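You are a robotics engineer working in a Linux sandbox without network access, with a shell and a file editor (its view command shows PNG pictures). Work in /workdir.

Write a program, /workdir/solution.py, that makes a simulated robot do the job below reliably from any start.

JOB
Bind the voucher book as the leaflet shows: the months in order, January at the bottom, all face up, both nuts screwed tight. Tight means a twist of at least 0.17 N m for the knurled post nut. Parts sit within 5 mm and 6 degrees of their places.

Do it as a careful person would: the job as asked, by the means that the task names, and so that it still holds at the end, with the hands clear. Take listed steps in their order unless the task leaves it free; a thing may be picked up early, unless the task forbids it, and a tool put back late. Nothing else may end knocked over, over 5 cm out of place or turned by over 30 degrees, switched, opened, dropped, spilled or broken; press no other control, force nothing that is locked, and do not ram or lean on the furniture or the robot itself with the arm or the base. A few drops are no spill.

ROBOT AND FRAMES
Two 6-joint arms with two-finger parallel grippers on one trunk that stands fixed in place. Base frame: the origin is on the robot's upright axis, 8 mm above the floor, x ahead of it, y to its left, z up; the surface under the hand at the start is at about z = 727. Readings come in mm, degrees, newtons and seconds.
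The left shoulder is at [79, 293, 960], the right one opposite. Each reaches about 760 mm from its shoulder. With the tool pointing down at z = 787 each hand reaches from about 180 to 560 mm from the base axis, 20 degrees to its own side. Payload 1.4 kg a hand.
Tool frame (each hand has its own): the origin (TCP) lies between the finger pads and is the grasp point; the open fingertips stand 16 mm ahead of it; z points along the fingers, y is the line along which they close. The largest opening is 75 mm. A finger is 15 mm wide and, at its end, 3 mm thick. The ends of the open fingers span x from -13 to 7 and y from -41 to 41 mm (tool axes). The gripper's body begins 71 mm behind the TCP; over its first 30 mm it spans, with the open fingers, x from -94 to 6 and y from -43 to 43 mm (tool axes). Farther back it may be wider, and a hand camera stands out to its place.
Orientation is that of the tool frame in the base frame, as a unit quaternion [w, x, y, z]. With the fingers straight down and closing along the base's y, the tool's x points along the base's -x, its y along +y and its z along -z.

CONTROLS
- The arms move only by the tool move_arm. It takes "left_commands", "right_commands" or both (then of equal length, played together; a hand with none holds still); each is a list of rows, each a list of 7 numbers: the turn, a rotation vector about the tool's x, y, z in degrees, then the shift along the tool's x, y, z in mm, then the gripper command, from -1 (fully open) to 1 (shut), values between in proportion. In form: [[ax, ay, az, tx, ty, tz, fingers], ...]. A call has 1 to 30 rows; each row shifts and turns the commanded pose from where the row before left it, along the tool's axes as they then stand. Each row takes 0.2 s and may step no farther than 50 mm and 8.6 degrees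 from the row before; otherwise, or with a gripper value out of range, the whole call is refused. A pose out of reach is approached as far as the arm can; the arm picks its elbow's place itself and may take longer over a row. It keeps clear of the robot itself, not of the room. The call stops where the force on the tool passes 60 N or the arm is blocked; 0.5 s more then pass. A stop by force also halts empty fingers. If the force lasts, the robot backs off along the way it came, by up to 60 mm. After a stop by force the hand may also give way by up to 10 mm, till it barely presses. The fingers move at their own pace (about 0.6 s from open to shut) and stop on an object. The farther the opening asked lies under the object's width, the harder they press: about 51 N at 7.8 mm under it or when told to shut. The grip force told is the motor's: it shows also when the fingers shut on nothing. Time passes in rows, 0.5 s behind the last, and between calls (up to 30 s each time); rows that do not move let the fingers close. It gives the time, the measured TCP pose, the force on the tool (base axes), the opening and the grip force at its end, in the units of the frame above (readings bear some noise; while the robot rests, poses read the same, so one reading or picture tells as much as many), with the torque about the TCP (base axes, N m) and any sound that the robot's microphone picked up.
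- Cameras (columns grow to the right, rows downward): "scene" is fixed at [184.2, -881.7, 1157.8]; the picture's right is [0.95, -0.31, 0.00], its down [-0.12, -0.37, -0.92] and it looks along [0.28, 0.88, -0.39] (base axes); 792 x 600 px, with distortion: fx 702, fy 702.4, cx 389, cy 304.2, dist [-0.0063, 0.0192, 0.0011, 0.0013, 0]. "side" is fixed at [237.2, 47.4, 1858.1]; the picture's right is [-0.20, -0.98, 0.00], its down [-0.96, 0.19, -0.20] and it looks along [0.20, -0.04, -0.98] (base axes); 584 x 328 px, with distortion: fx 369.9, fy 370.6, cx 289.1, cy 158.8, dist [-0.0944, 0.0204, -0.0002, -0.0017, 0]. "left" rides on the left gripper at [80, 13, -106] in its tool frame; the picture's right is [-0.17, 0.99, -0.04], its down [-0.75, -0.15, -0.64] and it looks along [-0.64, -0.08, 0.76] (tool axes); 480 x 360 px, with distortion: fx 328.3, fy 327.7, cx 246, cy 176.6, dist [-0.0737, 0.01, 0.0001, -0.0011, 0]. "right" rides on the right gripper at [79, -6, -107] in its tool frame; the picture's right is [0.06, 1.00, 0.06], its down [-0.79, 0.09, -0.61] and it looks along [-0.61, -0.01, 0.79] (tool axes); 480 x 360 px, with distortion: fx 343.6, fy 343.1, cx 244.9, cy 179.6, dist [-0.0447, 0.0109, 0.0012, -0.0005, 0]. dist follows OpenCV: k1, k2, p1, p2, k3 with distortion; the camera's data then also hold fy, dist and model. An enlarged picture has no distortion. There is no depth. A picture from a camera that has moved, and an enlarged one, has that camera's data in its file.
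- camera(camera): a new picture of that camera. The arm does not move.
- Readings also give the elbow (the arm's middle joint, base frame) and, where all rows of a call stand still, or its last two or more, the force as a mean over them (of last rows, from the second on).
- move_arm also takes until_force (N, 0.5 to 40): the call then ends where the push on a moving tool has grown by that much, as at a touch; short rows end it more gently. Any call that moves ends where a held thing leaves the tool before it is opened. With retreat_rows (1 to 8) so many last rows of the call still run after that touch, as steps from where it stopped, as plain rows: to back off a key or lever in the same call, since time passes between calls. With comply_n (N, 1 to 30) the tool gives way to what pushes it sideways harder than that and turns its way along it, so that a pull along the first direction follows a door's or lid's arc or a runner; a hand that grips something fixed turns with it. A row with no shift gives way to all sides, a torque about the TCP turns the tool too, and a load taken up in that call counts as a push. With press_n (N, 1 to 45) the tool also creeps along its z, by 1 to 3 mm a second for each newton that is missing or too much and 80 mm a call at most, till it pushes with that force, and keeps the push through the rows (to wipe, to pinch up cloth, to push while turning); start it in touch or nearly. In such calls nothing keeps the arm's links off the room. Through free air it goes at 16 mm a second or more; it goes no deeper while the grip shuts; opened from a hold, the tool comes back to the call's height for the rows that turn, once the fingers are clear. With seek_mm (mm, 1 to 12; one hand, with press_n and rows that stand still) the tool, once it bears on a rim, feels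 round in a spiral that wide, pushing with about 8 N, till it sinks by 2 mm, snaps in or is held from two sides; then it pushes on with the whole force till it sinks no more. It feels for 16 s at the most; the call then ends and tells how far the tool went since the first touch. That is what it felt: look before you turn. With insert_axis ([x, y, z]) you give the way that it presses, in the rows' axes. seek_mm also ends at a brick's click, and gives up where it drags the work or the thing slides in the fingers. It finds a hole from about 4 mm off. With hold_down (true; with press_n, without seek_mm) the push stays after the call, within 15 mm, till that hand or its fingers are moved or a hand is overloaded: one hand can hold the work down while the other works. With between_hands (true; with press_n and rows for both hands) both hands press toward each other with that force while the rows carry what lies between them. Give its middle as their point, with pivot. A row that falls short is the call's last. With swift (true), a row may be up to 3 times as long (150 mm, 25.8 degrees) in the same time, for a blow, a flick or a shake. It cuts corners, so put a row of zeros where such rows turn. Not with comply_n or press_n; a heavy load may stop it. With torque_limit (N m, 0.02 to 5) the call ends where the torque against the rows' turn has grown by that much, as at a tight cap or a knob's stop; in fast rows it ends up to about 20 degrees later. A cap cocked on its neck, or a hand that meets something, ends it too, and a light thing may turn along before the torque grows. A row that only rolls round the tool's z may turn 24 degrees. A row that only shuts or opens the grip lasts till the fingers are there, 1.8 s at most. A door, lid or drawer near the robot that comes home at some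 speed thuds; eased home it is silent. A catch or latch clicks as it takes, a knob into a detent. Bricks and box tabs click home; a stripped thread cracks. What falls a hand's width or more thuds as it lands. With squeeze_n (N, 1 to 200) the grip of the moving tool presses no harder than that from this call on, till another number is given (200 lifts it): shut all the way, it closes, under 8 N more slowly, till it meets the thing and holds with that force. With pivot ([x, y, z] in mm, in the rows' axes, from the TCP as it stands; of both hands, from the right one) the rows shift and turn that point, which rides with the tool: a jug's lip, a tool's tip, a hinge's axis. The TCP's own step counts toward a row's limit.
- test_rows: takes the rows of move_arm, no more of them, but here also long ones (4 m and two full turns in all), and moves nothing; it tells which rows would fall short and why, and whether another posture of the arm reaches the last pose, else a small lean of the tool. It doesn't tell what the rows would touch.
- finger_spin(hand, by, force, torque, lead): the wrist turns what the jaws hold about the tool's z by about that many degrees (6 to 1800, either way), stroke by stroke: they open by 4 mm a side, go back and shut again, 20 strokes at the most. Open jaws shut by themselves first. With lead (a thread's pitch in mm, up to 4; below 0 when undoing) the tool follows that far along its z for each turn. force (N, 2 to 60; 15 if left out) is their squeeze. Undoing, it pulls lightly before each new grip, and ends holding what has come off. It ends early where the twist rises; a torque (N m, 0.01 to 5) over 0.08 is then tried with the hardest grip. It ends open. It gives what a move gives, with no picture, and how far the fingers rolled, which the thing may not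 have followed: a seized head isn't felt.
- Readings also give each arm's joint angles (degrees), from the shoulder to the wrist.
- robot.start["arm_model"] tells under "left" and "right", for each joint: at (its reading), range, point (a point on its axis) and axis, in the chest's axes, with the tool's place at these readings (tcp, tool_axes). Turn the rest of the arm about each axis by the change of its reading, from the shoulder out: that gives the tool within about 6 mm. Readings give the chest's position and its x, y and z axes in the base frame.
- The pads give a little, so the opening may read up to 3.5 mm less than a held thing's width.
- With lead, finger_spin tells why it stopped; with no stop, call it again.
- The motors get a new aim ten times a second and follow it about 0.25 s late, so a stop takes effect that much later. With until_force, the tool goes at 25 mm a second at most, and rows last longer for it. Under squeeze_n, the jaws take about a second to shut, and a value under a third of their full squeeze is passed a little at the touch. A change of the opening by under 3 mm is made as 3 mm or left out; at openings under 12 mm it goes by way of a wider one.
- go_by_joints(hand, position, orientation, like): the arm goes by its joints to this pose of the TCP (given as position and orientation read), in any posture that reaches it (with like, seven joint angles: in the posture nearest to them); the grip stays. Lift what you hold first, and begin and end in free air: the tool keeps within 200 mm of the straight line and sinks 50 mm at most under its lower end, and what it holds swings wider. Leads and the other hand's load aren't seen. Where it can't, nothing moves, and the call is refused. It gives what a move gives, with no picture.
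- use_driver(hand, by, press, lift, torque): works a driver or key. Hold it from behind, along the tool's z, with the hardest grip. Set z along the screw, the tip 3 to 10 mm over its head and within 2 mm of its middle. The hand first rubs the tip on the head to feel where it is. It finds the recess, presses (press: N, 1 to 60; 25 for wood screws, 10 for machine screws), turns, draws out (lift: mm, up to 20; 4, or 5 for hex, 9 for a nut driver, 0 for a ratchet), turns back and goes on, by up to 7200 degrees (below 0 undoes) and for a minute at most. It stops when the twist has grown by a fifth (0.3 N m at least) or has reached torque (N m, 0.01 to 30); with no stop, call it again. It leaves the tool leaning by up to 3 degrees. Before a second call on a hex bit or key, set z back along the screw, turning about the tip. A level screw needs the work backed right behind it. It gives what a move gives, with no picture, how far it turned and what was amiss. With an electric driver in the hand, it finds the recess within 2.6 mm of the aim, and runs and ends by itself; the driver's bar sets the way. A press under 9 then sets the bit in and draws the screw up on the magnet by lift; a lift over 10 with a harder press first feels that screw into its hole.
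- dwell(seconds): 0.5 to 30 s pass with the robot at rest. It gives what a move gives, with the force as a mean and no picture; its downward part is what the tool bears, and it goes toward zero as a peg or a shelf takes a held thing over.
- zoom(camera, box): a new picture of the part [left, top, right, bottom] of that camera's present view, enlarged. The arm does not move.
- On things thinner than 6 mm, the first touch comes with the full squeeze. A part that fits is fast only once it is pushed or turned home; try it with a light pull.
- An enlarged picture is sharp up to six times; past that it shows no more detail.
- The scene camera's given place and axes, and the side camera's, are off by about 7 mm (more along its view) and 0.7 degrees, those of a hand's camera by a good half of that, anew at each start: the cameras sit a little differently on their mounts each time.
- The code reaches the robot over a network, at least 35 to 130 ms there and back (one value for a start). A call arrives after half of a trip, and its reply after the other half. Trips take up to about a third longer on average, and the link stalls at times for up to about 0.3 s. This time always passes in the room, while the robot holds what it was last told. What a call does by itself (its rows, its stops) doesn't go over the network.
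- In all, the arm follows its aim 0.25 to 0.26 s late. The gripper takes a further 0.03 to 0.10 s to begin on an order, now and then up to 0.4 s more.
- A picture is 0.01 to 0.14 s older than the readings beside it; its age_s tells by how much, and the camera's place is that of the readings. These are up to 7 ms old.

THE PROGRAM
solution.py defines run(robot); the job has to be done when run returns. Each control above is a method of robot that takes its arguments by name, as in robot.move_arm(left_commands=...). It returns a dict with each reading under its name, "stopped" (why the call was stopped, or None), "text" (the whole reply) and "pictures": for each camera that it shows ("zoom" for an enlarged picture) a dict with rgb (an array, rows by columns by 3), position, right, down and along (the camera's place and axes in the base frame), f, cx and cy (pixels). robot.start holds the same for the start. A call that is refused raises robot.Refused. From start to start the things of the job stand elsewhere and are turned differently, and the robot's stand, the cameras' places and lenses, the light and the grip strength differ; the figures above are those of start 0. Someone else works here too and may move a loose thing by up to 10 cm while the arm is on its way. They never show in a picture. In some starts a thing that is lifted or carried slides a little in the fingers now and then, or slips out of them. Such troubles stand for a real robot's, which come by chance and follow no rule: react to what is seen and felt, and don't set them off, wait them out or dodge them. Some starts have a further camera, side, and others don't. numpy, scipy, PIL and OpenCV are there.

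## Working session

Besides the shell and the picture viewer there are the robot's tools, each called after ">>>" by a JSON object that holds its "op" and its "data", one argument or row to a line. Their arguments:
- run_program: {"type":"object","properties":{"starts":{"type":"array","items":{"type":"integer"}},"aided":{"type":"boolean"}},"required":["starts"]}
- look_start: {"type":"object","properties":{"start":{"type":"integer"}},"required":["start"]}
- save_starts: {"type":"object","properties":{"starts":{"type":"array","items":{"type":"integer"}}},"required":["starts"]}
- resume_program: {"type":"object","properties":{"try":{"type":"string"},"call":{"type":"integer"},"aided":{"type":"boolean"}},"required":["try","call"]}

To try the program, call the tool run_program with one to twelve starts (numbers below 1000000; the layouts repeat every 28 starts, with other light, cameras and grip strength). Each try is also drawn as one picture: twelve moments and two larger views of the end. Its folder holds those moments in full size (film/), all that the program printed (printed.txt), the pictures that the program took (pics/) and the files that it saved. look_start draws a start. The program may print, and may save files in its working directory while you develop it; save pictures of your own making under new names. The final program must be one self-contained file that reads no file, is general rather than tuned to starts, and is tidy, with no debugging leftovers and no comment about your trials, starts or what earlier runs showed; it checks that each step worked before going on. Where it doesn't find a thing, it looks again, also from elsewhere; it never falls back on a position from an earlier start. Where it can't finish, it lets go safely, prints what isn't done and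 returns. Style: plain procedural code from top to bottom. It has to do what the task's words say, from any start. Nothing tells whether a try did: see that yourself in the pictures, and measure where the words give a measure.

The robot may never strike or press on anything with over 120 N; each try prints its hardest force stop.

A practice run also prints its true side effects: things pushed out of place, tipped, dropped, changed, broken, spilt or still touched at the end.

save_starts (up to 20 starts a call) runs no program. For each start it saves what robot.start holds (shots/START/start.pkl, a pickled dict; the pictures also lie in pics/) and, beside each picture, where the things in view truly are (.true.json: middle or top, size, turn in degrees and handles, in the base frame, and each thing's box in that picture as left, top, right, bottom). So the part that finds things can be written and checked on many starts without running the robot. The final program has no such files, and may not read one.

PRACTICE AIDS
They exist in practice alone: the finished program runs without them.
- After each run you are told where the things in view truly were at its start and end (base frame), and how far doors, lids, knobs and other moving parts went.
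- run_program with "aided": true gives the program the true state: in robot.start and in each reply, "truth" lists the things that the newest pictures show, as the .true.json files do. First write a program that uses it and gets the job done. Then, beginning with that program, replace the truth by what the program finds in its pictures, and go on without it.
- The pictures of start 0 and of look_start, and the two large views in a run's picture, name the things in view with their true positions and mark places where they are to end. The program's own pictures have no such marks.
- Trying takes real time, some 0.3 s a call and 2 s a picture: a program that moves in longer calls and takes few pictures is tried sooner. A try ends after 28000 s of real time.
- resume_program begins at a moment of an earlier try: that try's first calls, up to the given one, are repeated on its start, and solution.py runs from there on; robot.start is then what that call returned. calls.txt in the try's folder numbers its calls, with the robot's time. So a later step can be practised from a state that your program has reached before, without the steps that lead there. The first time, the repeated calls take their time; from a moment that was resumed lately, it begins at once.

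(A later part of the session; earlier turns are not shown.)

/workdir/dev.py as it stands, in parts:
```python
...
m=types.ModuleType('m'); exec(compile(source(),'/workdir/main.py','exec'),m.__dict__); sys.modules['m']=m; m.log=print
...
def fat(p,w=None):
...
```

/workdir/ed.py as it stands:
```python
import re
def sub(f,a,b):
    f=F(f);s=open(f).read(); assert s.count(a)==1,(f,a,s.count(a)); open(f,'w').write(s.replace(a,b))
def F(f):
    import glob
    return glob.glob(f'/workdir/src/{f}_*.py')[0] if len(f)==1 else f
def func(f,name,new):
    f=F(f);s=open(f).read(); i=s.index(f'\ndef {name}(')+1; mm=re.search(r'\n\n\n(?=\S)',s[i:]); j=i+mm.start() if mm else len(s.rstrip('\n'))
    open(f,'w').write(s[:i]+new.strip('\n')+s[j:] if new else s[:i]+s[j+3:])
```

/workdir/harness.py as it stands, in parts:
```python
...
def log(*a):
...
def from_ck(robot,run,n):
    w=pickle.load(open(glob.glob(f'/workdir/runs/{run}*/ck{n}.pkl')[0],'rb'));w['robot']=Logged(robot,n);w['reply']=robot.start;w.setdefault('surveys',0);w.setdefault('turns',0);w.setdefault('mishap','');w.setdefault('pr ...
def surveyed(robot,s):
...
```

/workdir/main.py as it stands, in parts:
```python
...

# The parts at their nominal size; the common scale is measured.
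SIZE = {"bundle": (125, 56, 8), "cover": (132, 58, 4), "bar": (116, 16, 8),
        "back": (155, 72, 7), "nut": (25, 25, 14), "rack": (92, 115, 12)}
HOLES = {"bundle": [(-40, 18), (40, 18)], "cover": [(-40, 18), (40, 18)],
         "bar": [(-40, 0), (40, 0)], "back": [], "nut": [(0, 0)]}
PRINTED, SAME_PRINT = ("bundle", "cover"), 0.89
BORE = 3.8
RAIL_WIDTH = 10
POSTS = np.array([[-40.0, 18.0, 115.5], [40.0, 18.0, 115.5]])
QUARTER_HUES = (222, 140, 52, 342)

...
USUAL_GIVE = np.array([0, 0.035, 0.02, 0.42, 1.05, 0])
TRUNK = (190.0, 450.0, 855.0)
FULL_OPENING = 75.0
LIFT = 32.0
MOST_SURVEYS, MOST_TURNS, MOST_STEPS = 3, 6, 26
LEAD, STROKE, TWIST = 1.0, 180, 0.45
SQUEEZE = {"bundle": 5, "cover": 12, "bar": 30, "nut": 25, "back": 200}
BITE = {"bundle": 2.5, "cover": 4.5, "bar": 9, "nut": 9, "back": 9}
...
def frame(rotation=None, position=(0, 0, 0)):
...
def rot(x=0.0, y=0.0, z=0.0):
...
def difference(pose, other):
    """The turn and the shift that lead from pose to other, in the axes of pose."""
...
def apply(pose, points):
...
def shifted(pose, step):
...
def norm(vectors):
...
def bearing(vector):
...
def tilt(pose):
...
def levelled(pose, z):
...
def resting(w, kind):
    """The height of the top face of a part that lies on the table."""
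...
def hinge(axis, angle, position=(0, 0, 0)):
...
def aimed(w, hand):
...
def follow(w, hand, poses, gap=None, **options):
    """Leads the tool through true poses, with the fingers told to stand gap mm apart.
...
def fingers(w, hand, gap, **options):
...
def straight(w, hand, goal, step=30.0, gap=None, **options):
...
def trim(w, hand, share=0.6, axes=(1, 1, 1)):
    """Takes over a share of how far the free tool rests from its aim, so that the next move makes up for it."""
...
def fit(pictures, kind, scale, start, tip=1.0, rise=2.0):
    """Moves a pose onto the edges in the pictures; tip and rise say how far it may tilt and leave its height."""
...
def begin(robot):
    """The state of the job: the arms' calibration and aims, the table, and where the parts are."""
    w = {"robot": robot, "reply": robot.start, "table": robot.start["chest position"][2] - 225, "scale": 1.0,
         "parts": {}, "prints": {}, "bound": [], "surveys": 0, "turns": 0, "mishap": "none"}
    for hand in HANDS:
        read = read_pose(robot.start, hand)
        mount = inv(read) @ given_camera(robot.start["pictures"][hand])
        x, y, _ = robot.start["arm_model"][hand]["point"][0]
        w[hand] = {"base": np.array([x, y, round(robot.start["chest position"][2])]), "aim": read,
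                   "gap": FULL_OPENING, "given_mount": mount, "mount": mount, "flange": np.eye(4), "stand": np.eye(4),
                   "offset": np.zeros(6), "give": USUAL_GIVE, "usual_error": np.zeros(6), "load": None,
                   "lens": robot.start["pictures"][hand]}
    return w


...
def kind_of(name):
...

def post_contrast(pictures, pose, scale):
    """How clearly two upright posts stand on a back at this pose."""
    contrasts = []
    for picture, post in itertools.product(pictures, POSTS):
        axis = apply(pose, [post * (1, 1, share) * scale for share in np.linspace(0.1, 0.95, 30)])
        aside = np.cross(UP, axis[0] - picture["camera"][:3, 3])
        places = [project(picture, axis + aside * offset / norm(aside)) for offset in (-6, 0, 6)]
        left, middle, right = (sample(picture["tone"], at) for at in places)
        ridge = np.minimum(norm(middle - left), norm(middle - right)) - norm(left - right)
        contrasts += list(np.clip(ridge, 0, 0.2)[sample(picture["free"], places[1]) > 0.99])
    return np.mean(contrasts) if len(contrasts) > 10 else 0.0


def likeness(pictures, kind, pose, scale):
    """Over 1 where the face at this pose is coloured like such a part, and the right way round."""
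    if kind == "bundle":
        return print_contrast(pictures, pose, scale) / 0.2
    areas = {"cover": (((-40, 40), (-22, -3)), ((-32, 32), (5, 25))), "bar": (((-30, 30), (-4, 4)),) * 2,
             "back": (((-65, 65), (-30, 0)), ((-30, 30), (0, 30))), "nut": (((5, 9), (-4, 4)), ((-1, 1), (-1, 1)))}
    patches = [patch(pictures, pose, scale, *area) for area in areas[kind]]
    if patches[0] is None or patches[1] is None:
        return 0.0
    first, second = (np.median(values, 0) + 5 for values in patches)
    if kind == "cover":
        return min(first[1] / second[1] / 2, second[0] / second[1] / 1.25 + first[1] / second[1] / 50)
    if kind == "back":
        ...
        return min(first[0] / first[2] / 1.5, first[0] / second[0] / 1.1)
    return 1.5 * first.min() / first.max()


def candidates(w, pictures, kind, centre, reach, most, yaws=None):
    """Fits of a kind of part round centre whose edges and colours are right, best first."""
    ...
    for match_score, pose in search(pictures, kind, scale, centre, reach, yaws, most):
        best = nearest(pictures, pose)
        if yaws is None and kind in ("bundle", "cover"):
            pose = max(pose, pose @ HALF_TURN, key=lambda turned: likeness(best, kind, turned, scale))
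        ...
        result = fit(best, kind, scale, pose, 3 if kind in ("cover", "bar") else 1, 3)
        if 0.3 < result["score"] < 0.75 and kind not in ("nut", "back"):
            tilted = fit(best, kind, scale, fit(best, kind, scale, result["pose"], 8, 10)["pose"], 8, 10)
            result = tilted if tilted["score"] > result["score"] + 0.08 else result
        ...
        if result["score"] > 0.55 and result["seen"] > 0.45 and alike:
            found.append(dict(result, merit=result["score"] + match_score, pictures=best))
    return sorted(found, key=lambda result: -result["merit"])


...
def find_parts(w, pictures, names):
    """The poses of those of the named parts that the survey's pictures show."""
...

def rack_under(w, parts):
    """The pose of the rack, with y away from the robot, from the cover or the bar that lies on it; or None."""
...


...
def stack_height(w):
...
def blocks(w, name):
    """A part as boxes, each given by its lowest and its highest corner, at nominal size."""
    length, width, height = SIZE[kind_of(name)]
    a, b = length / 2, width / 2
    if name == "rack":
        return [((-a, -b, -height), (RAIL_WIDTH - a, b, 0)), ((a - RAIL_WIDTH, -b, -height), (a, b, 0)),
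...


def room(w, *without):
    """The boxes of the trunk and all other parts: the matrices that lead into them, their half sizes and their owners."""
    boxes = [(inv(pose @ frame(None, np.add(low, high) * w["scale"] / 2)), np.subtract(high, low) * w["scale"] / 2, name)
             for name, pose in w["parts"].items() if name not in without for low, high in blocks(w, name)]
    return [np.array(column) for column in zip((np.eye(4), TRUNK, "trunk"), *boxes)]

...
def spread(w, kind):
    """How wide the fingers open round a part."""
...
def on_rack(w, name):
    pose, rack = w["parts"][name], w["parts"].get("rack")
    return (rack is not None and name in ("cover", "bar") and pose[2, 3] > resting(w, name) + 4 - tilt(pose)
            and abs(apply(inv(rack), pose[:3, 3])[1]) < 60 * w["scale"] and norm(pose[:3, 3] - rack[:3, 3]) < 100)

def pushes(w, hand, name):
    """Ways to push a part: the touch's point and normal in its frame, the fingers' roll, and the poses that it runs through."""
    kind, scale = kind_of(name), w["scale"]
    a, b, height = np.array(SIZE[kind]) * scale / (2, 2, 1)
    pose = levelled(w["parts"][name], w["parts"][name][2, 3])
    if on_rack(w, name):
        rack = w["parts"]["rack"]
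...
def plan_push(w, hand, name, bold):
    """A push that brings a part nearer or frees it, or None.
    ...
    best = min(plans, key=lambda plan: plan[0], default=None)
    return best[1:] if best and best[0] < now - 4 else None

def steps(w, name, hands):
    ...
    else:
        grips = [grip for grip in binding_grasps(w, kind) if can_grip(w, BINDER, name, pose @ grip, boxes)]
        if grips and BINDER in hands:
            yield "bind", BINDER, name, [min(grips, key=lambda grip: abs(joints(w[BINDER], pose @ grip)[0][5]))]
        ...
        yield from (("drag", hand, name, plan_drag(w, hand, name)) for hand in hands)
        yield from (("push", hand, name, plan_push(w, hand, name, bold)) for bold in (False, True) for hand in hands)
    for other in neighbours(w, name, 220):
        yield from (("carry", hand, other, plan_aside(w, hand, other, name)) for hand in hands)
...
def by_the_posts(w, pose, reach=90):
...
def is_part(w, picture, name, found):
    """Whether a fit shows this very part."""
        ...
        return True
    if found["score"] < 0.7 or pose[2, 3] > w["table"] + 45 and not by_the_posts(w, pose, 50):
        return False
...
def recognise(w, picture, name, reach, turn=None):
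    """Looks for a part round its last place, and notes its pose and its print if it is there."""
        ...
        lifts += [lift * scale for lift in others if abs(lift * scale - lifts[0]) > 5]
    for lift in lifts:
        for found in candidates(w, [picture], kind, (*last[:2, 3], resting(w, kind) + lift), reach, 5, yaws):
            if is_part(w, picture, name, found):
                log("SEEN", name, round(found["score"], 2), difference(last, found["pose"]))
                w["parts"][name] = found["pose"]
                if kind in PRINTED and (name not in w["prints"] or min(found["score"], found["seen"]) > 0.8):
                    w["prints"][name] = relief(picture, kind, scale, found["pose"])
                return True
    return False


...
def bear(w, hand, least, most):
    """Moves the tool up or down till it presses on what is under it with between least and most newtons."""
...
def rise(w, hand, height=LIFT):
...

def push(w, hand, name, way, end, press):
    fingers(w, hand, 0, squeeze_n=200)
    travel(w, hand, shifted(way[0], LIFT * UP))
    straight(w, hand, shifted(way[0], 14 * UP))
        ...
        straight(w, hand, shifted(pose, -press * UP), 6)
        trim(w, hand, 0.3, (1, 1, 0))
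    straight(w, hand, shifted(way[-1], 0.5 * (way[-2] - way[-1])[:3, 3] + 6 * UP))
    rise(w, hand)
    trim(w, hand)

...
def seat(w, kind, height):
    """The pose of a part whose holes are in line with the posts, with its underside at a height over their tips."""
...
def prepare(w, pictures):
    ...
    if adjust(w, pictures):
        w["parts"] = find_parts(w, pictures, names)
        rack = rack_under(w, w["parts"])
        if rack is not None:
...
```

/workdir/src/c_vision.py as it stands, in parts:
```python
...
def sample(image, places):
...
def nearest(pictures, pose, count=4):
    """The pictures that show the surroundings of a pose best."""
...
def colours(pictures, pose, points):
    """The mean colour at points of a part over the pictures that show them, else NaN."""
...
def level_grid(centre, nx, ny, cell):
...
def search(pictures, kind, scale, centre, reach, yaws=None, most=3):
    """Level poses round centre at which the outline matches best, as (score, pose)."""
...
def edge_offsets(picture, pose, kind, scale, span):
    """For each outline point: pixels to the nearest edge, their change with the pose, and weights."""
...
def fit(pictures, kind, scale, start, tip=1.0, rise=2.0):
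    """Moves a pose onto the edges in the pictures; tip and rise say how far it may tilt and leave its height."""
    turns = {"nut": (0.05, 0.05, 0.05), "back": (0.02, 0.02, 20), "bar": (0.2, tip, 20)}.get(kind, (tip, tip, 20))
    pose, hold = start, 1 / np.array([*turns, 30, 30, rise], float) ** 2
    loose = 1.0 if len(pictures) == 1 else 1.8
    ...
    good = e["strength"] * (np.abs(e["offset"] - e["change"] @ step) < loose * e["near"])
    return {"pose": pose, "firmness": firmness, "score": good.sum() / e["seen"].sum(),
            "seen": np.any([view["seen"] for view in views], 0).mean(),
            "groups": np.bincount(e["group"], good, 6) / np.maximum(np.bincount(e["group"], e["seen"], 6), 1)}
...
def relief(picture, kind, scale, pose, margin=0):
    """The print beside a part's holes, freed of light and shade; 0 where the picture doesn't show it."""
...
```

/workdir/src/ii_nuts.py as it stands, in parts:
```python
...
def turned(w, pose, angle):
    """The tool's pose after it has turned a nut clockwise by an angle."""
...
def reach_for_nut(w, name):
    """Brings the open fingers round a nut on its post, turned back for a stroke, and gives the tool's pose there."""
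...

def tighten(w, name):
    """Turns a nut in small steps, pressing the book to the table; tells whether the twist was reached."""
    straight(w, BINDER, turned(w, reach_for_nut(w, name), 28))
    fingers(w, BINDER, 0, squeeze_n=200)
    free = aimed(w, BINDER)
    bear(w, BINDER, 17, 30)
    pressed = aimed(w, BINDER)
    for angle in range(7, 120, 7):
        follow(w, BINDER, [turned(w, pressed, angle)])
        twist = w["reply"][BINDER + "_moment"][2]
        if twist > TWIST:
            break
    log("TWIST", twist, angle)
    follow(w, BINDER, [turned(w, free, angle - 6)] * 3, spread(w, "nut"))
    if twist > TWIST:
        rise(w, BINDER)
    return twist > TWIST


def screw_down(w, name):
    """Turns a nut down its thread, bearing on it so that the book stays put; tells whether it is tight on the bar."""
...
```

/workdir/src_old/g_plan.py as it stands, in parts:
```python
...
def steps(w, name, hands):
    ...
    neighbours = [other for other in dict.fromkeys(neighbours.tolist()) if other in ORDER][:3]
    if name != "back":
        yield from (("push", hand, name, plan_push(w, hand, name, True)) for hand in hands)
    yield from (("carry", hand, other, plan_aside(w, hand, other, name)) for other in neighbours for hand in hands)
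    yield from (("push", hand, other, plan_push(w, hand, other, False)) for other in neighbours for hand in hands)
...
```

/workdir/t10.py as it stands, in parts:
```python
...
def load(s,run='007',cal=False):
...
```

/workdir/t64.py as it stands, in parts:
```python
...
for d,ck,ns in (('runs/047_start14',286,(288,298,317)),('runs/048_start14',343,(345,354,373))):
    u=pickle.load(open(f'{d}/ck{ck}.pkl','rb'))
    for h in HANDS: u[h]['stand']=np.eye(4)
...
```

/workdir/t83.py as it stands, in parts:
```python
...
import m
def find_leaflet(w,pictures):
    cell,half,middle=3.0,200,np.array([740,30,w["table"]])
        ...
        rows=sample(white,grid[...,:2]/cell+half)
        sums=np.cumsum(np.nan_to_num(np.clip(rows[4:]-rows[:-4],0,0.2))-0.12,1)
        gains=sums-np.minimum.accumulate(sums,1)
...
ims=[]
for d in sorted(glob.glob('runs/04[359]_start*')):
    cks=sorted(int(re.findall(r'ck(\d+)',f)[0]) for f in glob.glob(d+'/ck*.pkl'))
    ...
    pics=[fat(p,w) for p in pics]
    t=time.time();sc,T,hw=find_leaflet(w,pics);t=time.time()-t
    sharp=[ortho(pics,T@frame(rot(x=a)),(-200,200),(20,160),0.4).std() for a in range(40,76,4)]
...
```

View /workdir/v/a.jpg

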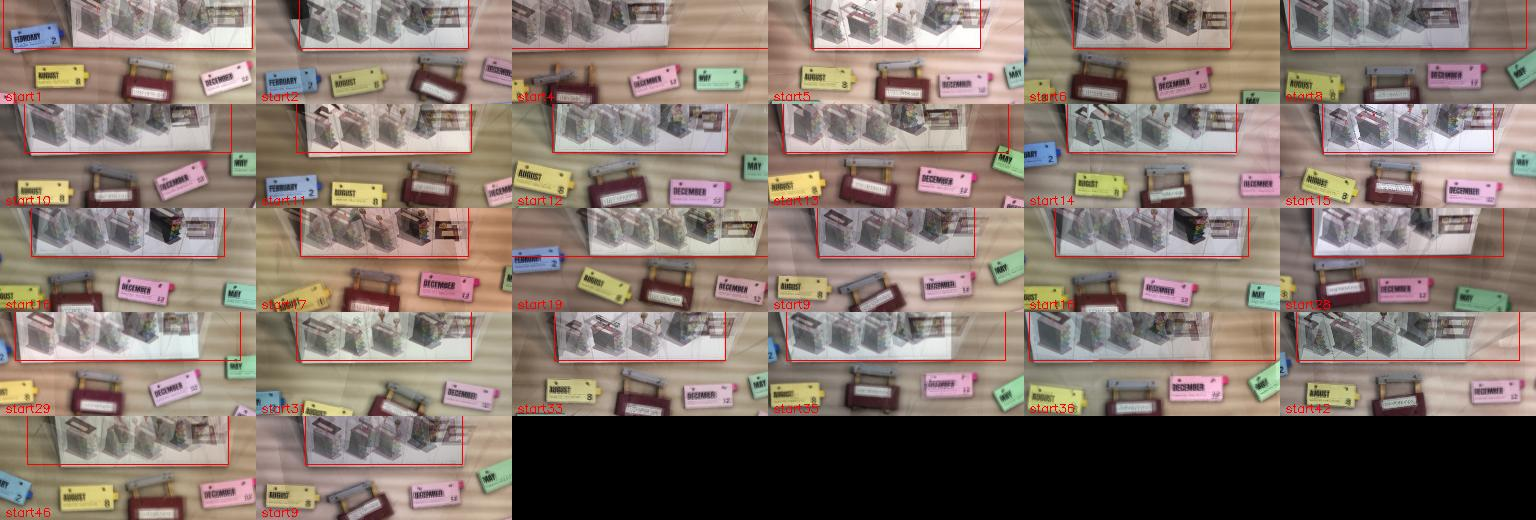

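```bash
cd /workdir; sed -i 's/0,0.2))-0.12,1)/0,0.35))-0.22,1)/; s/^    sharp=.*/    sharp=[0]/' t83.py; python t83.py | cut -c1-100
cat > t84.py <<'E'
from dev import *
# push forces
for d in sorted(glob.glob('runs/04[59]_start*')):
    L=open(d+'/log.txt').read()
    o=[]
    for name,blk in re.findall(r"^STEP (\w+) push \w+\n((?:  #[^\n]*\n)+)",L,re.M):
        f=[float(a) for a in re.findall(r"F=\[[^,]*,[^,]*, ([^\]]*)\]",blk)]
        o.append(f"{name[:3]}{max(f):.0f}")
    print(d[5:],*o)
E
python t84.py
```

```text
   other 5.2 043_start1 19.67 [706.32  68.42 730.32] -89 40 546 0.6
   other 5.1 043_start2 17.91 [734.47 138.9  742.25] -95 40 420 0.6
   other 5.2 043_start4 17.94 [737.64  74.94 740.8 ] -87 40 414 0.6
   other 5.2 043_start5 18.07 [699.56 234.09 741.84] -73 40 420 0.6
   other 5.7 043_start6 16.52 [ 730.85 -142.91  731.62] -98 40 387 0.6
   other 7.0 043_start8 19.43 [715.97  59.67 736.28] -96 40 450 0.6
   other 5.7 045_start10 20.02 [740.84  53.99 724.91] -92 40 462 0.6
   other 5.7 045_start11 17.87 [740.51 172.53 733.85] -89 40 417 0.6
   other 7.9 045_start12 18.51 [734.59 -38.85 720.12] -92 40 432 0.6
   other 5.7 045_start13 19.89 [726.5   -6.12 722.54] -97 40 459 0.6
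   other 4.2 045_start14 9.37 [703.57 221.66 728.91] -81 40 414 0.6
   other 5.1 045_start15 18.31 [710.53 211.01 737.02] -77 40 426 0.6
   other 7.0 045_start16 19.95 [ 706.96 -197.6   726.06] -102 40 465 0.6
   other 7.3 045_start17 17.08 [ 702.77 -144.6   746.31] -103 40 417 0.6
   other 5.5 045_start19 18.07 [ 714.91 -132.01  722.41] -103 40 417 0.7
   other 6.8 045_start9 16.57 [761.67  92.12 734.44] -85 40 390 0.6
   other 7.0 049_start16 19.92 [ 710.51 -195.29  725.91] -102 40 465 0.6
   other 6.5 049_start28 17.29 [751.47 -90.99 727.66] -86 40 399 0.6
   other 5.6 049_start29 19.61 [710.    22.5  728.13] -90 40 453 0.6
   other 4.6 049_start31 18.39 [691.21 270.05 725.48] -75 40 429 0.6
   other 5.6 049_start33 18.1 [701.32 228.36 743.5 ] -73 40 420 0.7
   other 6.6 049_start35 18.0 [740.21 126.75 726.78] -83 40 420 0.8
   other 4.6 049_start36 19.38 [718.44  58.99 736.18] -95 40 450 0.7
   other 5.1 049_start42 17.96 [707.85 217.98 732.97] -83 40 417 0.7
   other 5.4 049_start46 18.33 [737.    52.5  727.38] -90 40 423 0.7
   other 6.8 049_start9 16.63 [760.89  89.51 735.72] -84 40 390 0.7
045_start10 Feb3 May4 May2 May3 May2 Aug2 Aug12 Dec2 cov1 bar1
045_start11 Feb2 Feb6 May6 May1 Aug2 Aug15 Dec3 cov1 cov4 bar2
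045_start12 Feb5 Feb4 May2 May2 Aug3 Aug14 Dec2 bar2
045_start13 Feb4 Feb1 Feb4 May6 Aug5 Aug12 bar2
045_start14 Feb5 Feb6 Feb2 Feb1 May6 Aug7 Aug1 Aug1 Oct6 Dec2 Dec3 bar2
045_start15 Feb2 May4 May7 May3 May6 Oct3 Oct12 Dec2 bar1
045_start16 Feb2 Feb4 Feb2 Feb3 Feb6 Feb7 Feb4 Feb7 Feb2 Aug2 Aug3 bar1
045_start17 Feb3 Feb2 May2 Aug1
045_start19 Feb3 Feb2 Feb3 Feb3 Feb3 Feb6 Aug2 bar2
045_start9 Jan5
049_start16 Feb3 Feb4 Feb4 Feb3 Feb2 Feb2 Feb3 Aug3 cov1 bar3
049_start28 Feb2 Feb4 May7 May13 Aug4 Aug2 Nov2 Nov11 Dec2 Dec4 cov0 bar2
049_start29 Feb4 Feb3 May5 May7 May15 Aug3 Aug14 Dec2 cov1 bar1
049_start31 May6 May3 May2 Dec3 bar8
049_start33 May2 May2 Oct5 Dec2 bar2
049_start35 Feb8 Feb4 Feb34 Feb3 May1 May4 Aug2 Aug10 Dec1 Dec5 cov1 bar1
049_start36 Feb3 Feb2 Feb1 Aug3 Aug2 Aug10 Dec4 cov2 bar1
049_start42 Feb2 Feb9 Feb4 May8 Aug7 Oct1 Dec2 Dec5 bar2
049_start46 Feb2 Aug2 Aug2 Dec3 Dec1 cov1 bar3
049_start9 Jan7 Feb3 May8 Aug3 Aug1 Oct4 Dec3 Dec4 bar2
```

```bash
cd /workdir; python - <<'E'
from ed import *
sub('e','''def rack_under(w, parts):''','''def find_leaflet(w, pictures):
    """The box that the leaflet fills, as its pose and half size, from the straight white edge of its foot; or None."""
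    cell, half, middle, found = 3.0, 200, np.array([740, 30, w["table"]]), []
    tones = np.float32(np.log(colours(pictures, frame(None, middle), level_grid((0, 0, 0), half, half, cell)) + 20))
    white = 2 * tones.min(2) - tones.max(2)
    for yaw in range(-130, -50):
        grid = level_grid((0, 0, 0), 180, 50, cell) @ rot(z=yaw).T
        rows = sample(white, grid[..., :2] / cell + half)
        sums = np.cumsum(np.nan_to_num(np.clip(rows[4:] - rows[:-4], 0, 0.4)) - 0.28, 1)
        runs = sums - np.minimum.accumulate(sums, 1)
        i, j = np.unravel_index(runs.argmax(), runs.shape)
        found.append((runs[i, j], yaw, grid[i + 2, sums[i, :j + 1].argmin()], grid[i + 2, j]))
    _, yaw, first, last = max(found, key=lambda rated: rated[0])
    pose = hinge("z", yaw, middle + (first + last) / 2) @ frame(rot(x=LEAFLET_SLOPE)) @ frame(None, (0, 150, -100))
    return (pose, (norm(last - first) / 2, 200, 100)) if norm(last - first) > 300 else None


def rack_under(w, parts):''')
sub('a','TRUNK = (190.0, 450.0, 855.0)\n','TRUNK = (190.0, 450.0, 855.0)\n')
sub('a','RAIL_WIDTH = 10\n','RAIL_WIDTH = 10\nLEAFLET_SLOPE = 65\n')
s=open('t83.py').read()
i=s.index('def find_leaflet');j=s.index('ims=[]')
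s=s[:i]+s[j:]
s=s.replace('sc,T,hw=find_leaflet(w,pics)','T,(hw,_,_)=find_leaflet(w,pics);sc=0;T=levelled(T@frame(None,(0,-150,100)),w["table"])')
open('t83.py','w').write(s)
E
python t83.py | awk '{print $1,$(NF-3),$(NF-1)}' | tr '\n' ';'
cat > t85.py <<'E'
from dev import *
# bar scores: point-weighted against group-weighted
for d in sorted(glob.glob('runs/04[359]_start*')):
    ck=None;cam=None;o=[]
    for l in open(d+'/log.txt'):
        if l.startswith('CK'): ck=int(l.split()[1]);w=None
        if ' camera ' in l: cam=int(l.split()[0][1:])
        if l.startswith('SEEN bar'):
            if w is None:
                w=pickle.load(open(f'{d}/ck{ck}.pkl','rb'));[w[h].setdefault('stand',np.eye(4)) for h in m.HANDS]
            v=np.array(re.findall(r'-?\d+\.\d*',l.split('[')[1]),float)
            pose=w['parts']['bar']=w['parts']['bar']@m.frame(m.rot(*v[:3]),v[3:])
            p=fat(pickle.load(open(f'{d}/p/{cam}.pkl','rb')),w)
            r=m.fit([p],'bar',w['scale'],pose,3,3);e=m.edge_offsets(p,r['pose'],'bar',w['scale'],1)
            sh=np.bincount(e['group'],e['seen'],6)/np.bincount(e['group'])
            g=(r['groups']*sh).sum()/sh.sum()
            o.append(f"{cam}:{r['score']:.2f}/{g:.2f}"+('*' if g<0.72 else ''))
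    print(d[5:],*o)
E
python t85.py
```

```text
043_start1 -90 456;043_start2 -95 420;043_start4 -88 417;043_start5 -73 423;043_start6 -98 390;043_start8 -95 453;045_start10 -92 465;045_start11 -89 417;045_start12 -92 432;045_start13 -97 465;045_start14 -81 417;045_start15 -77 426;045_start16 -102 468;045_start17 -103 420;045_start19 -102 420;045_start9 -85 390;049_start16 -103 468;049_start28 -86 399;049_start29 -90 459;049_start31 -75 429;049_start33 -73 423;049_start35 -83 420;049_start36 -95 450;049_start42 -83 423;049_start46 -91 426;049_start9 -84 390;043_start1 744:1.00/1.00 746:0.96/0.95 758:0.96/0.96 780:0.44/0.42*
043_start10
043_start2 579:0.97/0.97 620:0.85/0.77 625:0.94/0.93 650:0.96/0.92 672:0.21/0.22*
043_start4 713:0.77/0.80 722:0.90/0.88 739:0.87/0.91 751:0.98/0.97 775:0.16/0.14*Traceback (most recent call last):
  File "/workdir/t85.py", line 15, in <module>
    sh=np.bincount(e['group'],e['seen'],6)/np.bincount(e['group'])
                   ~^^^^^^^^^
TypeError: 'NoneType' object is not subscriptable
```

```bash
cd /workdir; python - <<'E'
from ed import *
sub('t85.py',"        if l.startswith('SEEN bar'):","""        if l.startswith('STEP bar bind') and w: 
            w['parts']['bar']=m.seat(w,'bar',-(m.POSTS[0,2]-m.stack_height(w))*w['scale']);w['b']=1
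        if l.startswith('SEEN bar'):""")
sub('t85.py',"            r=m.fit(","            if 'b' in w: pose=m.search([p],'bar',w['scale'],pose[:3,3],14,m.bearing(pose[:3,0])+np.arange(-6,7,3))[0][1]\n            r=m.fit(")
E
python t85.py
```

```text
043_start1 744:1.00/1.00 746:0.96/0.95 758:0.96/0.96 780:0.92/0.90
043_start10
043_start2 579:0.97/0.97 620:0.85/0.77 625:0.94/0.93 650:0.96/0.92 672:0.92/0.78
043_start4 713:0.77/0.80 722:0.90/0.88 739:0.87/0.91 751:0.98/0.97 775:0.92/0.92
043_start5 754:0.97/0.91 789:0.95/0.95 801:0.99/0.99 823:0.94/0.91
043_start6 851:0.98/0.99 870:0.95/0.96 884:0.93/0.87 916:0.96/0.95
043_start8 760:0.99/0.99 818:0.98/0.97 836:0.95/0.87 840:0.96/0.94 853:0.98/0.97 876:0.96/0.95
043_start9
045_start10 779:0.89/0.91 799:0.98/0.98 812:0.98/0.97 837:0.93/0.92
045_start11 677:0.95/0.93 749:0.98/0.97 772:1.00/1.00 796:0.90/0.87
045_start12 766:1.00/1.00 784:0.98/0.99 789:0.87/0.84 802:0.95/0.93 825:0.92/0.86
045_start13 721:0.98/0.98 742:0.86/0.91 755:0.96/0.83 777:0.96/0.93
045_start14 1037:0.90/0.88 1053:0.95/0.93 1085:0.96/0.94
045_start15 709:0.77/0.85 726:0.98/0.97 758:0.95/0.93
045_start16 889:0.97/0.95 907:0.94/0.95 920:0.95/0.87 944:0.91/0.78
045_start17 640:0.96/0.97 682:0.99/0.98 695:0.97/0.94 729:0.90/0.88
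045_start19 710:0.99/0.99 752:0.96/0.96 767:0.93/0.88 780:0.97/0.97 803:0.92/0.90
045_start9
049_start16 922:0.95/0.95 941:0.90/0.89 954:0.99/0.98 977:0.81/0.77
049_start28 790:0.91/0.94 808:0.97/0.91 820:0.99/0.99 830:0.98/0.97 843:0.96/0.83 866:0.92/0.79
049_start29 806:0.83/0.80 824:0.79/0.80 835:0.82/0.79 866:0.72/0.63* 928:0.94/0.92 952:0.87/0.73
049_start31 672:0.81/0.64* 696:0.76/0.65* 698:0.75/0.70* 702:0.79/0.63* 707:0.74/0.71*
049_start33 637:0.91/0.95 656:0.96/0.95 667:0.97/0.93 689:0.88/0.83
049_start35 753:0.98/0.94 755:0.90/0.89 771:0.91/0.78 793:0.91/0.77
049_start36 677:0.84/0.77 739:0.71/0.71* 757:0.89/0.87 761:1.00/1.00 774:0.91/0.84 797:0.92/0.92
049_start42 706:0.97/0.93 723:0.98/0.97 781:0.94/0.92
049_start46 740:0.92/0.80 758:0.93/0.91 769:0.94/0.82 791:0.95/0.93
049_start9 657:0.91/0.93 697:0.94/0.94 711:0.95/0.93 723:0.93/0.92 748:0.94/0.92
```

```bash
cd /workdir; python - <<'E'
from ed import *
sub('a','''# The parts at their nominal size; the common scale is measured.
SIZE = {"bundle": (125, 56, 8), "cover": (132, 58, 4), "bar": (116, 16, 8),
''','''# The parts at their nominal size; the common scale is measured. An "edge" is the bar on its narrow side.
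SIZE = {"bundle": (125, 56, 8), "cover": (132, 58, 4), "bar": (116, 16, 8), "edge": (116, 8, 16),
''')
sub('a','"back": [], "nut"','"edge": [], "back": [], "nut"')
sub('c','''    turns = {"nut": (0.05, 0.05, 0.05), "back": (0.02, 0.02, 20), "bar": (0.2, tip, 20)}.get(kind, (tip, tip, 20))
''','''    turns = (tip, tip, 20) if kind in PRINTED else {"nut": (0.05, 0.05, 0.05), "bar": (0.2, tip, 20)}.get(kind, (0.02, 0.02, 20))
''')
sub('c','''    return {"pose": pose, "firmness": firmness, "score": good.sum() / e["seen"].sum(),
''','''    # The long sides of the bar match at many heights, so its ends and holes count for more.
    counts = 0.05 + (kind == "bar") * len(views) / np.bincount(e["group"])[e["group"]]
    return {"pose": pose, "firmness": firmness, "score": good @ counts / (e["seen"] @ counts),
''')
sub('e','''"nut": (((5, 9), (-4, 4)), ((-1, 1), (-1, 1)))}''','''"nut": (((5, 9), (-4, 4)), ((-1, 1), (-1, 1))),
             "edge": (((-50, 50), (-2, 2)),) * 2}''')
sub('e','''kind not in ("nut", "back"):
            tilted''','''kind in PRINTED + ("bar",):
            tilted''')
sub('e','''dict(result, merit=''','''dict(result, kind=kind, merit=''')
sub('e','''        best = nearest(pictures, pose)
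''','''        if w["leaflet"] and (np.abs(apply(inv(w["leaflet"][0]), pose[:3, 3])) < w["leaflet"][1]).all():
            continue
        best = nearest(pictures, pose)
''')
sub('d','''"parts": {}, "prints": {}, "bound": [], "surveys": 0, "turns": 0, "mishap": "none"}''','''"parts": {}, "prints": {}, "bound": [], "leaflet": None, "on edge": False,
         "surveys": 0, "turns": 0, "knocks": 0, "mishap": "none"}''')
sub('f','''"""The boxes of the trunk and all other parts: the matrices that lead into them, their half sizes and their owners."""''','''"""The boxes of all that is in the way: the matrices that lead into them, their half sizes and their owners."""''')
sub('f','''    return [np.array(column)''','''    if w["leaflet"]:
        boxes.append((inv(w["leaflet"][0]), w["leaflet"][1], "leaflet"))
    return [np.array(column)''')
sub('j','''        w["parts"] = find_parts(w, pictures, names)
''','''        w["leaflet"] = find_leaflet(w, pictures)
        w["parts"] = find_parts(w, pictures, names)
''')
sub('h','''    for lift in lifts:
        for found in candidates(w, [picture], kind, (*last[:2, 3], resting(w, kind) + lift), reach, 5, yaws):
            if is_part(w, picture, name, found):
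                log("SEEN", name, round(found["score"], 2), difference(last, found["pose"]))
                w["parts"][name] = found["pose"]
                if kind in PRINTED and (name not in w["prints"] or min(found["score"], found["seen"]) > 0.8):
                    w["prints"][name] = relief(picture, kind, scale, found["pose"])
                return True
    return False
''','''    fits = []
    for shape, lift in [(kind, lift) for lift in lifts] + [("edge", 0)] * (kind == "bar"):
        fits += [found for found in candidates(w, [picture], shape, (*last[:2, 3], resting(w, shape) + lift), reach, 5, yaws)
                 if is_part(w, picture, name, found)]
        if any(kind == "nut" or found["score"] > 0.85 for found in fits):
            break
    if fits:
        found = max(fits, key=lambda found: found["merit"])
        log("SEEN", name, found["kind"], round(found["score"], 2), difference(last, found["pose"]))
        w["parts"][name] = found["pose"]
        if kind == "bar":
            w["on edge"] = found["kind"] == "edge"
        if kind in PRINTED and (name not in w["prints"] or min(found["score"], found["seen"]) > 0.8):
            w["prints"][name] = relief(picture, kind, scale, found["pose"])
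    return bool(fits)
''')
sub('harness.py',"w.setdefault('turns',0);","w.setdefault('turns',0);w.setdefault('knocks',0);w.setdefault('on edge',False);add_leaflet(w,run);")
s=open('harness.py').read()
s+='''def add_leaflet(w,run):
    if 'leaflet' in w: return
    d=glob.glob(f'/workdir/runs/{run}*')[0];[w[h].setdefault('stand',np.eye(4)) for h in m.HANDS];w.setdefault('on edge',False)
    n=sorted(int(re.findall(r'ck(\\d+)',f)[0]) for f in glob.glob(d+'/ck*.pkl'))[1]
    w['leaflet']=m.find_leaflet(w,[fat(pickle.load(open(f,'rb')),w) for f in glob.glob(d+'/p/*.pkl') if int(os.path.basename(f)[:-4])<=n])
'''
open('harness.py','w').write(s)
E
cat > t86.py <<'E'
from harness import *
# replay every bar recognition with the new code, showing rival shapes
for d in sorted(glob.glob('runs/04[359]_start*')):
    ck=None;cam=None;o=[];leaf=None
    for l in open(d+'/log.txt'):
        if l.startswith('CK'): ck=int(l.split()[1]);w=None
        if ' camera ' in l: cam=int(l.split()[0][1:])
        if l.startswith('STEP bar bind') and w: 
            w['parts']['bar']=m.seat(w,'bar',-(m.POSTS[0,2]-m.stack_height(w))*w['scale'])
        if l.startswith('SEEN bar') or ('49_start31' in d and ' camera ' in l and cam in(692,694)):
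            if w is None:
                w=pickle.load(open(f'{d}/ck{ck}.pkl','rb'));[w[h].setdefault('stand',np.eye(4)) for h in m.HANDS];w.setdefault('prints',{})
                if leaf is None: add_leaflet(w,d[5:]+'/../'+d[5:]) if 0 else add_leaflet(w,d[5:]);leaf=w['leaflet']
                w['leaflet']=leaf
            v=np.array(re.findall(r'-?\d+\.\d*',l.split('[')[1]),float) if '[' in l else np.zeros(6)
            last=w['parts']['bar'];old=last@m.frame(m.rot(*v[:3]),v[3:])
            p=fat(pickle.load(open(f'{d}/p/{cam}.pkl','rb')),w)
            got=[];m.log=lambda *a:got.append(a)
            ok=m.recognise(w,p,'bar',40,24) or m.recognise(w,p,'bar',130)
            dd=m.norm((w['parts']['bar']-old)[:3,3])
            ed=m.candidates(w,[p],'edge',(*last[:2,3],m.resting(w,'edge')),130,5)
            o.append((f"{cam}:{got[-1][2][0]}{got[-1][3]}"+(f'(d{dd:.0f})' if dd>2.5 else '') if ok else f'{cam}:NONE')+(f"[e{ed[0]['score']:.2f} {ed[0]['merit']:.2f}]" if ed and ed[0]['score']>.7 else ''))
    print(d[5:],*o,flush=True)
E
sed -i "s#d=glob.glob(f'/workdir/runs/{run}\*')\[0\]#d=sorted(glob.glob(f'/workdir/runs/{run}*'))[0]#" harness.py; python t86.py
```

```text
043_start1 744:b1.0[e0.95 1.59] 746:b0.97[e0.96 1.61] 758:b0.92 780:b0.91
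043_start10
043_start2 579:b0.98[e0.95 1.56] 620:b0.8 625:b0.94[e0.92 1.60] 650:b0.9 672:b0.84
043_start4 713:b0.78[e0.95 1.47] 722:b0.89[e0.94 1.53] 739:b0.89[e0.96 1.56] 751:b0.97 775:b0.92(d3)
043_start5 754:b0.94[e0.77 1.29] 789:b0.97[e0.86 1.39] 801:b0.99 823:b0.92
043_start6 851:b0.98[e0.84 1.44] 870:b0.95[e0.94 1.59] 884:b0.92 916:b0.96(d4)
043_start8 760:b0.99[e0.95 1.50] 818:b0.98[e0.95 1.57] 836:b0.91 840:b0.95 853:b0.98 876:b0.95(d3)
043_start9
045_start10 779:b0.88[e0.99 1.53] 799:b0.98 812:b0.98 837:b0.92[e0.76 1.48]
045_start11 677:b0.96[e0.90 1.50] 749:b0.97[e0.91 1.48] 772:b1.0 796:b0.89
045_start12 766:b1.0[e0.87 1.40] 784:b0.98[e0.93 1.57] 789:b0.86 802:b0.94 825:b0.84[e0.70 1.39]
045_start13 721:b0.99 742:b0.87[e0.96 1.62] 755:b0.89 777:b0.95
045_start14 1037:b0.92[e0.84 1.34] 1053:b0.93[e0.95 1.49] 1085:b0.95
045_start15 709:b0.82[e0.90 1.42] 726:b0.97[e0.95 1.49] 758:b0.94
045_start16 889:b0.94 907:b0.92[e0.95 1.52] 920:b0.89 944:b0.85[e0.92 1.55]
045_start17 640:b0.96[e0.74 1.33] 682:b0.98[e0.74 1.26] 695:b0.96 729:b0.89
045_start19 710:b0.99[e0.95 1.58] 752:b0.96 767:b0.91[e0.99 1.52] 780:b0.97 803:b0.92
045_start9
049_start16 922:b0.92 941:b0.9 954:b0.98 977:b0.83
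049_start28 790:b0.93[e0.94 1.54] 808:b0.88[e0.86 1.46] 820:b0.99 830:b0.99 843:b0.93 866:b0.85
049_start29 806:b0.82 824:b0.79 835:b0.72 866:b0.7(d8) 928:b0.91 952:b0.82(d4)
049_start31 672:b0.73(d13)[e0.95 1.54] 692:e0.99(d39)[e0.99 1.72] 694:e0.89[e0.89 1.63] 696:e0.95(d156)[e0.91 1.48] 698:e0.99(d91)[e0.83 1.30] 702:e0.99(d180)[e0.99 1.64] 707:NONE
049_start33 637:b0.93[e0.79 1.24] 656:b0.87 667:b0.95 689:b0.86
049_start35 753:b0.96[e0.93 1.44] 755:b0.9 771:b0.91 793:b0.84
049_start36 677:b0.82[e0.78 1.28] 739:b0.75[e0.92 1.42] 757:b0.89 761:b1.0 774:b0.87 797:b0.87
049_start42 706:b0.95 723:b0.97[e0.76 1.28] 781:b0.94[e0.82 1.43]
049_start46 740:b0.84[e0.94 1.45] 758:b0.91[e0.92 1.50] 769:b0.88 791:b0.94
049_start9 657:b0.9 697:b0.92 711:b0.96[e0.93 1.48] 723:b0.92 748:b0.93
```

```bash
cd /workdir; python - <<'E'
from ed import *
sub('e','''"edge": (((-50, 50), (-2, 2)),) * 2}''','''"edge": (((-50, 50), (-2, 2)), ((-50, 50), (-36, 36)))}''')
sub('e','''    return 1.5 * first.min() / first.max()
''','''    # The rack's rails are shaped like the bar's narrow side, but are browner than the table.
    greyer = second[0] / second[2] * first[2] / first[0] / 1.04 if kind == "edge" else np.inf
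    return min(1.5 * first.min() / first.max(), greyer)
''')
sub('h','''    if found["score"] < 0.7 or pose''','''    if found["kind"] == "edge":
        return found["score"] > 0.85 and not by_the_posts(w, pose, 50)
    if found["score"] < 0.7 or pose''')
sub('t86.py',"""{ed[0]['merit']:.2f}]""","""{ed[0]['merit']:.2f} L{m.likeness([p],'edge',ed[0]['pose'],w['scale']):.2f}]""")
# pushes of a bar on its edge
sub('g','''    return (rack is not None and name in ("cover", "bar") and pose[2, 3] > resting(w, name) + 4 - tilt(pose)
''','''    return (rack is not None and shape_of(w, name) in ("cover", "bar") and pose[2, 3] > resting(w, name) + 4 - tilt(pose)
''')
sub('e','''def post_contrast(''','''def shape_of(w, name):
    return "edge" if name == "bar" and w["on edge"] else kind_of(name)


def post_contrast(''')
sub('f','''    length, width, height = SIZE[kind_of(name)]
    a, b = length / 2, width / 2
''','''    length, width, height = SIZE[shape_of(w, name)]
    a, b = length / 2, width / 2
''')
sub('g','''    kind, scale = kind_of(name), w["scale"]
    a, b, height = np.array(SIZE[kind]) * scale / (2, 2, 1)
    pose = levelled(w["parts"][name], w["parts"][name][2, 3])
''','''    kind, scale = shape_of(w, name), w["scale"]
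    a, b, height = np.array(SIZE[kind]) * scale / (2, 2, 1)
    pose = levelled(w["parts"][name], w["parts"][name][2, 3])
    if kind == "edge":
        for side, x in itertools.product((-1, 1), (0, -0.3 * a, 0.3 * a)):
            yield (np.array([x, side * b, -4]), np.array([0, side, 0]), 0,
                   [shifted(pose, -side * pose[:3, 1] * step) for step in range(0, 100, 10)])
        return
''')
sub('g','''    return best[1:] if best and best[0] < now - 4 else None''','''    return best[1:] if best and (best[0] < now - 4 or shape_of(w, name) == "edge") else None''')
sub('g','''    else:
        grips = [grip for grip in binding''','''    elif shape_of(w, name) != "edge":
        grips = [grip for grip in binding''')
sub('g','''        yield from (("push", hand, name, plan_push(w, hand, name, bold)) for bold in (False, True) for hand in hands)
''','''    if name != "back":
        yield from (("push", hand, name, plan_push(w, hand, name, bold)) for bold in (False, True) for hand in hands)
''')
sub('i','''        trim(w, hand, 0.3, (1, 1, 0))
''','''        trim(w, hand, 0.3, (1, 1, 0))
        # Leaning fingers that are pushed tip first can wedge on the table.
        press -= max(0, w["reply"][hand + "_wrist_force"][2] - most) / 2
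''')
sub('i','''def push(w, hand, name, way, end, press):
''','''def push(w, hand, name, way, end, press):
    most = 4 + press
''')
sub('a','LEAD, STROKE, TWIST = 1.0, 180, 0.45\n','LEAD, STROKE = 1.0, 180\n# A nut is tight at 0.17 N m; the joints\' friction blurs a single reading more than a mean of three.\nPEAK_TWIST, LASTING_TWIST = 0.45, 0.3\n')
func('src/ii_nuts.py','tighten','''
def tighten(w, name):
    """Turns a nut in small steps, pressing the book to the table; tells whether the twist was reached."""
    straight(w, BINDER, turned(w, reach_for_nut(w, name), 28))
    fingers(w, BINDER, 0, squeeze_n=200)
    free = aimed(w, BINDER)
    bear(w, BINDER, 28, 42)
    pressed, twists = aimed(w, BINDER), [0.0, 0.0]
    for angle in range(6, 55, 6):
        follow(w, BINDER, [turned(w, pressed, angle)])
        twists.append(w["reply"][BINDER + "_moment"][2])
        tight = twists[-1] > PEAK_TWIST or np.mean(twists[-3:]) > LASTING_TWIST
        if tight:
            break
    log("TWIST", twists[2:], tight)
    follow(w, BINDER, [turned(w, free, angle - 6)] * 3, spread(w, "nut"))
    if tight:
        rise(w, BINDER)
    return tight
''')
E
python t86.py | grep -E '\[e|NONE'; grep -E "^CK" runs/049_start29/log.txt | sed -n '/first nut/p' | head -3; grep -E "^CK" runs/049_start35/log.txt | grep nut; ./R 049_start31 690 bar
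```

```text
043_start1 744:b1.0[e0.95 1.59 L1.16] 746:b0.97[e0.96 1.61 L1.11] 758:b0.92 780:b0.91
043_start2 579:b0.98 620:b0.8 625:b0.94[e0.92 1.60 L1.03] 650:b0.9 672:b0.84
043_start4 713:b0.78[e0.95 1.47 L1.25] 722:b0.89[e0.94 1.53 L1.28] 739:b0.89[e0.96 1.56 L1.16] 751:b0.97 775:b0.92(d3)
043_start5 754:b0.94[e0.77 1.29 L1.11] 789:b0.97 801:b0.99 823:b0.92
043_start6 851:b0.98[e0.84 1.44 L1.22] 870:b0.95[e0.81 1.31 L1.17] 884:b0.92 916:b0.96(d4)
043_start8 760:b0.99[e0.95 1.50 L1.17] 818:b0.98[e0.90 1.46 L1.15] 836:b0.91 840:b0.95 853:b0.98 876:b0.95(d3)
045_start10 779:b0.88[e0.99 1.53 L1.11] 799:b0.98 812:b0.98 837:b0.92
045_start11 677:b0.96 749:b0.97[e0.92 1.43 L1.06] 772:b1.0 796:b0.89
045_start12 766:b1.0[e0.83 1.32 L1.03] 784:b0.98[e0.93 1.57 L1.15] 789:b0.86 802:b0.94 825:b0.84
045_start13 721:b0.99 742:b0.87[e0.96 1.62 L1.19] 755:b0.89 777:b0.95
045_start14 1037:b0.92[e0.84 1.34 L1.02] 1053:b0.93[e0.95 1.49 L1.07] 1085:b0.95
045_start15 709:b0.82 726:b0.97[e0.95 1.49 L1.19] 758:b0.94
045_start16 889:b0.94 907:b0.92[e0.95 1.52 L1.19] 920:b0.89 944:b0.85
045_start17 640:b0.96[e0.74 1.33 L1.16] 682:b0.98[e0.74 1.26 L1.21] 695:b0.96 729:b0.89
045_start19 710:b0.99[e0.95 1.58 L1.10] 752:b0.96 767:b0.91[e0.99 1.52 L1.24] 780:b0.97 803:b0.92
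049_start16 922:b0.92[e0.70 1.30 L1.20] 941:b0.9 954:b0.98 977:b0.83
049_start28 790:b0.93 808:b0.88[e0.86 1.46 L1.12] 820:b0.99 830:b0.99 843:b0.93 866:b0.85
049_start31 672:b0.73(d13) 692:e0.99(d39)[e0.99 1.72 L1.21] 694:e0.89[e0.89 1.63 L1.24] 696:e0.95(d156)[e0.91 1.48 L1.14] 698:e0.99(d91)[e0.83 1.30 L1.07] 702:e0.99(d180)[e0.99 1.64 L1.11] 707:NONE
049_start35 753:b0.96[e0.93 1.44 L1.16] 755:b0.9 771:b0.91 793:b0.84
049_start36 677:b0.82[e0.78 1.28 L1.10] 739:b0.75[e0.92 1.42 L1.15] 757:b0.89 761:b1.0 774:b0.87 797:b0.87
049_start42 706:b0.95 723:b0.97[e0.76 1.28 L1.01] 781:b0.94
049_start46 740:b0.84 758:b0.91[e0.92 1.50 L1.15] 769:b0.88 791:b0.94
049_start9 657:b0.9 697:b0.92 711:b0.96[e0.93 1.48 L1.02] 723:b0.92 748:b0.93
CK 952 ('first nut',) 3343
CK 1131 ('first nut',) 7338
CK 793 ('first nut',) 2304
CK 961 ('second nut',) 4375
CK 980 ('second nut',) 4403
CK 1152 ('first nut',) 6544
```

>>> {"op": "resume_program", "data": {
  "try": "049_start31",
  "call": 690
}}

```text
start 31: the program ran to its end; ended at 1457 s after 216 calls; force stops 0; side effects: none; picture: runs/050_start31/film.png
truly, at the start (base frame, mm): voucher book back middle [466.0, 157.0, 789.0], turned -87.0 degrees; january receipt bundle middle [553.0, -8.0, 732.0], turned -65.0 degrees; february receipt bundle middle [525.0, 536.0, 732.0], turned -76.0 degrees; march receipt bundle middle [427.0, -203.0, 732.0], turned -92.0 degrees; april receipt bundle middle [395.0, 336.0, 732.0], turned -78.0 degrees; may receipt bundle middle [739.0, -163.0, 732.0], turned -62.0 degrees; june receipt bundle middle [289.0, 509.0, 732.0], turned -62.0 degrees; july receipt bundle middle [406.0, 1.0, 732.0], turned -75.0 degrees; august receipt bundle middle [534.0, 357.0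, 732.0], turned -90.0 degrees; september receipt bundle middle [259.0, 232.0, 732.0], turned -63.0 degrees; october receipt bundle middle [573.0, -225.0, 732.0], turned -109.0 degrees; november receipt bundle middle [386.0, 540.0, 732.0], turned -82.0 degrees; december receipt bundle middle [655.0, 20.0, 732.0], turned -88.0 degrees; voucher book cover middle [564.0, 187.0, 742.0], turned 78.0 degrees; clamp bar middle [624.0, 171.0, 744.0], turned -102.0 degrees; knurled post nut middle [399.0, 148.0, 735.0], turned -66.0 degrees
truly, at the end (base frame, mm): voucher book back middle [288.0, 18.0, 789.0], turned -125.0 degrees; january receipt bundle middle [287.0, 20.0, 739.0], turned -125.0 degrees; february receipt bundle middle [289.0, 22.0, 747.0], turned -125.0 degrees; march receipt bundle middle [290.0, 19.0, 755.0], turned -125.0 degrees; april receipt bundle middle [286.0, 21.0, 763.0], turned -125.0 degrees; may receipt bundle middle [291.0, 21.0, 770.0], turned -125.0 degrees; june receipt bundle middle [290.0, 20.0, 778.0], turned -125.0 degrees; july receipt bundle middle [287.0, 21.0, 786.0], turned -125.0 degrees; august receipt bundle middle [291.0, 21.0, 794.0], turned -125.0 degrees; september receipt bundle middle [289.0, 19.0, 801.0], turned -125.0 degrees; october receipt bundle middle [288.0, 21.0, 809.0], turned -125.0 degrees; november receipt bundle middle [290.0, 20.0, 817.0], turned -125.0 degrees; december receipt bundle middle [289.0, 18.0, 825.0], turned -125.0 degrees; voucher book cover middle [290.0, 20.0, 831.0], turned -125.0 degrees; clamp bar middle [305.0, 10.0, 836.0], turned -125.0 degrees; knurled post nut middle [399.0, 148.0, 735.0], turned -66.0 degrees
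```

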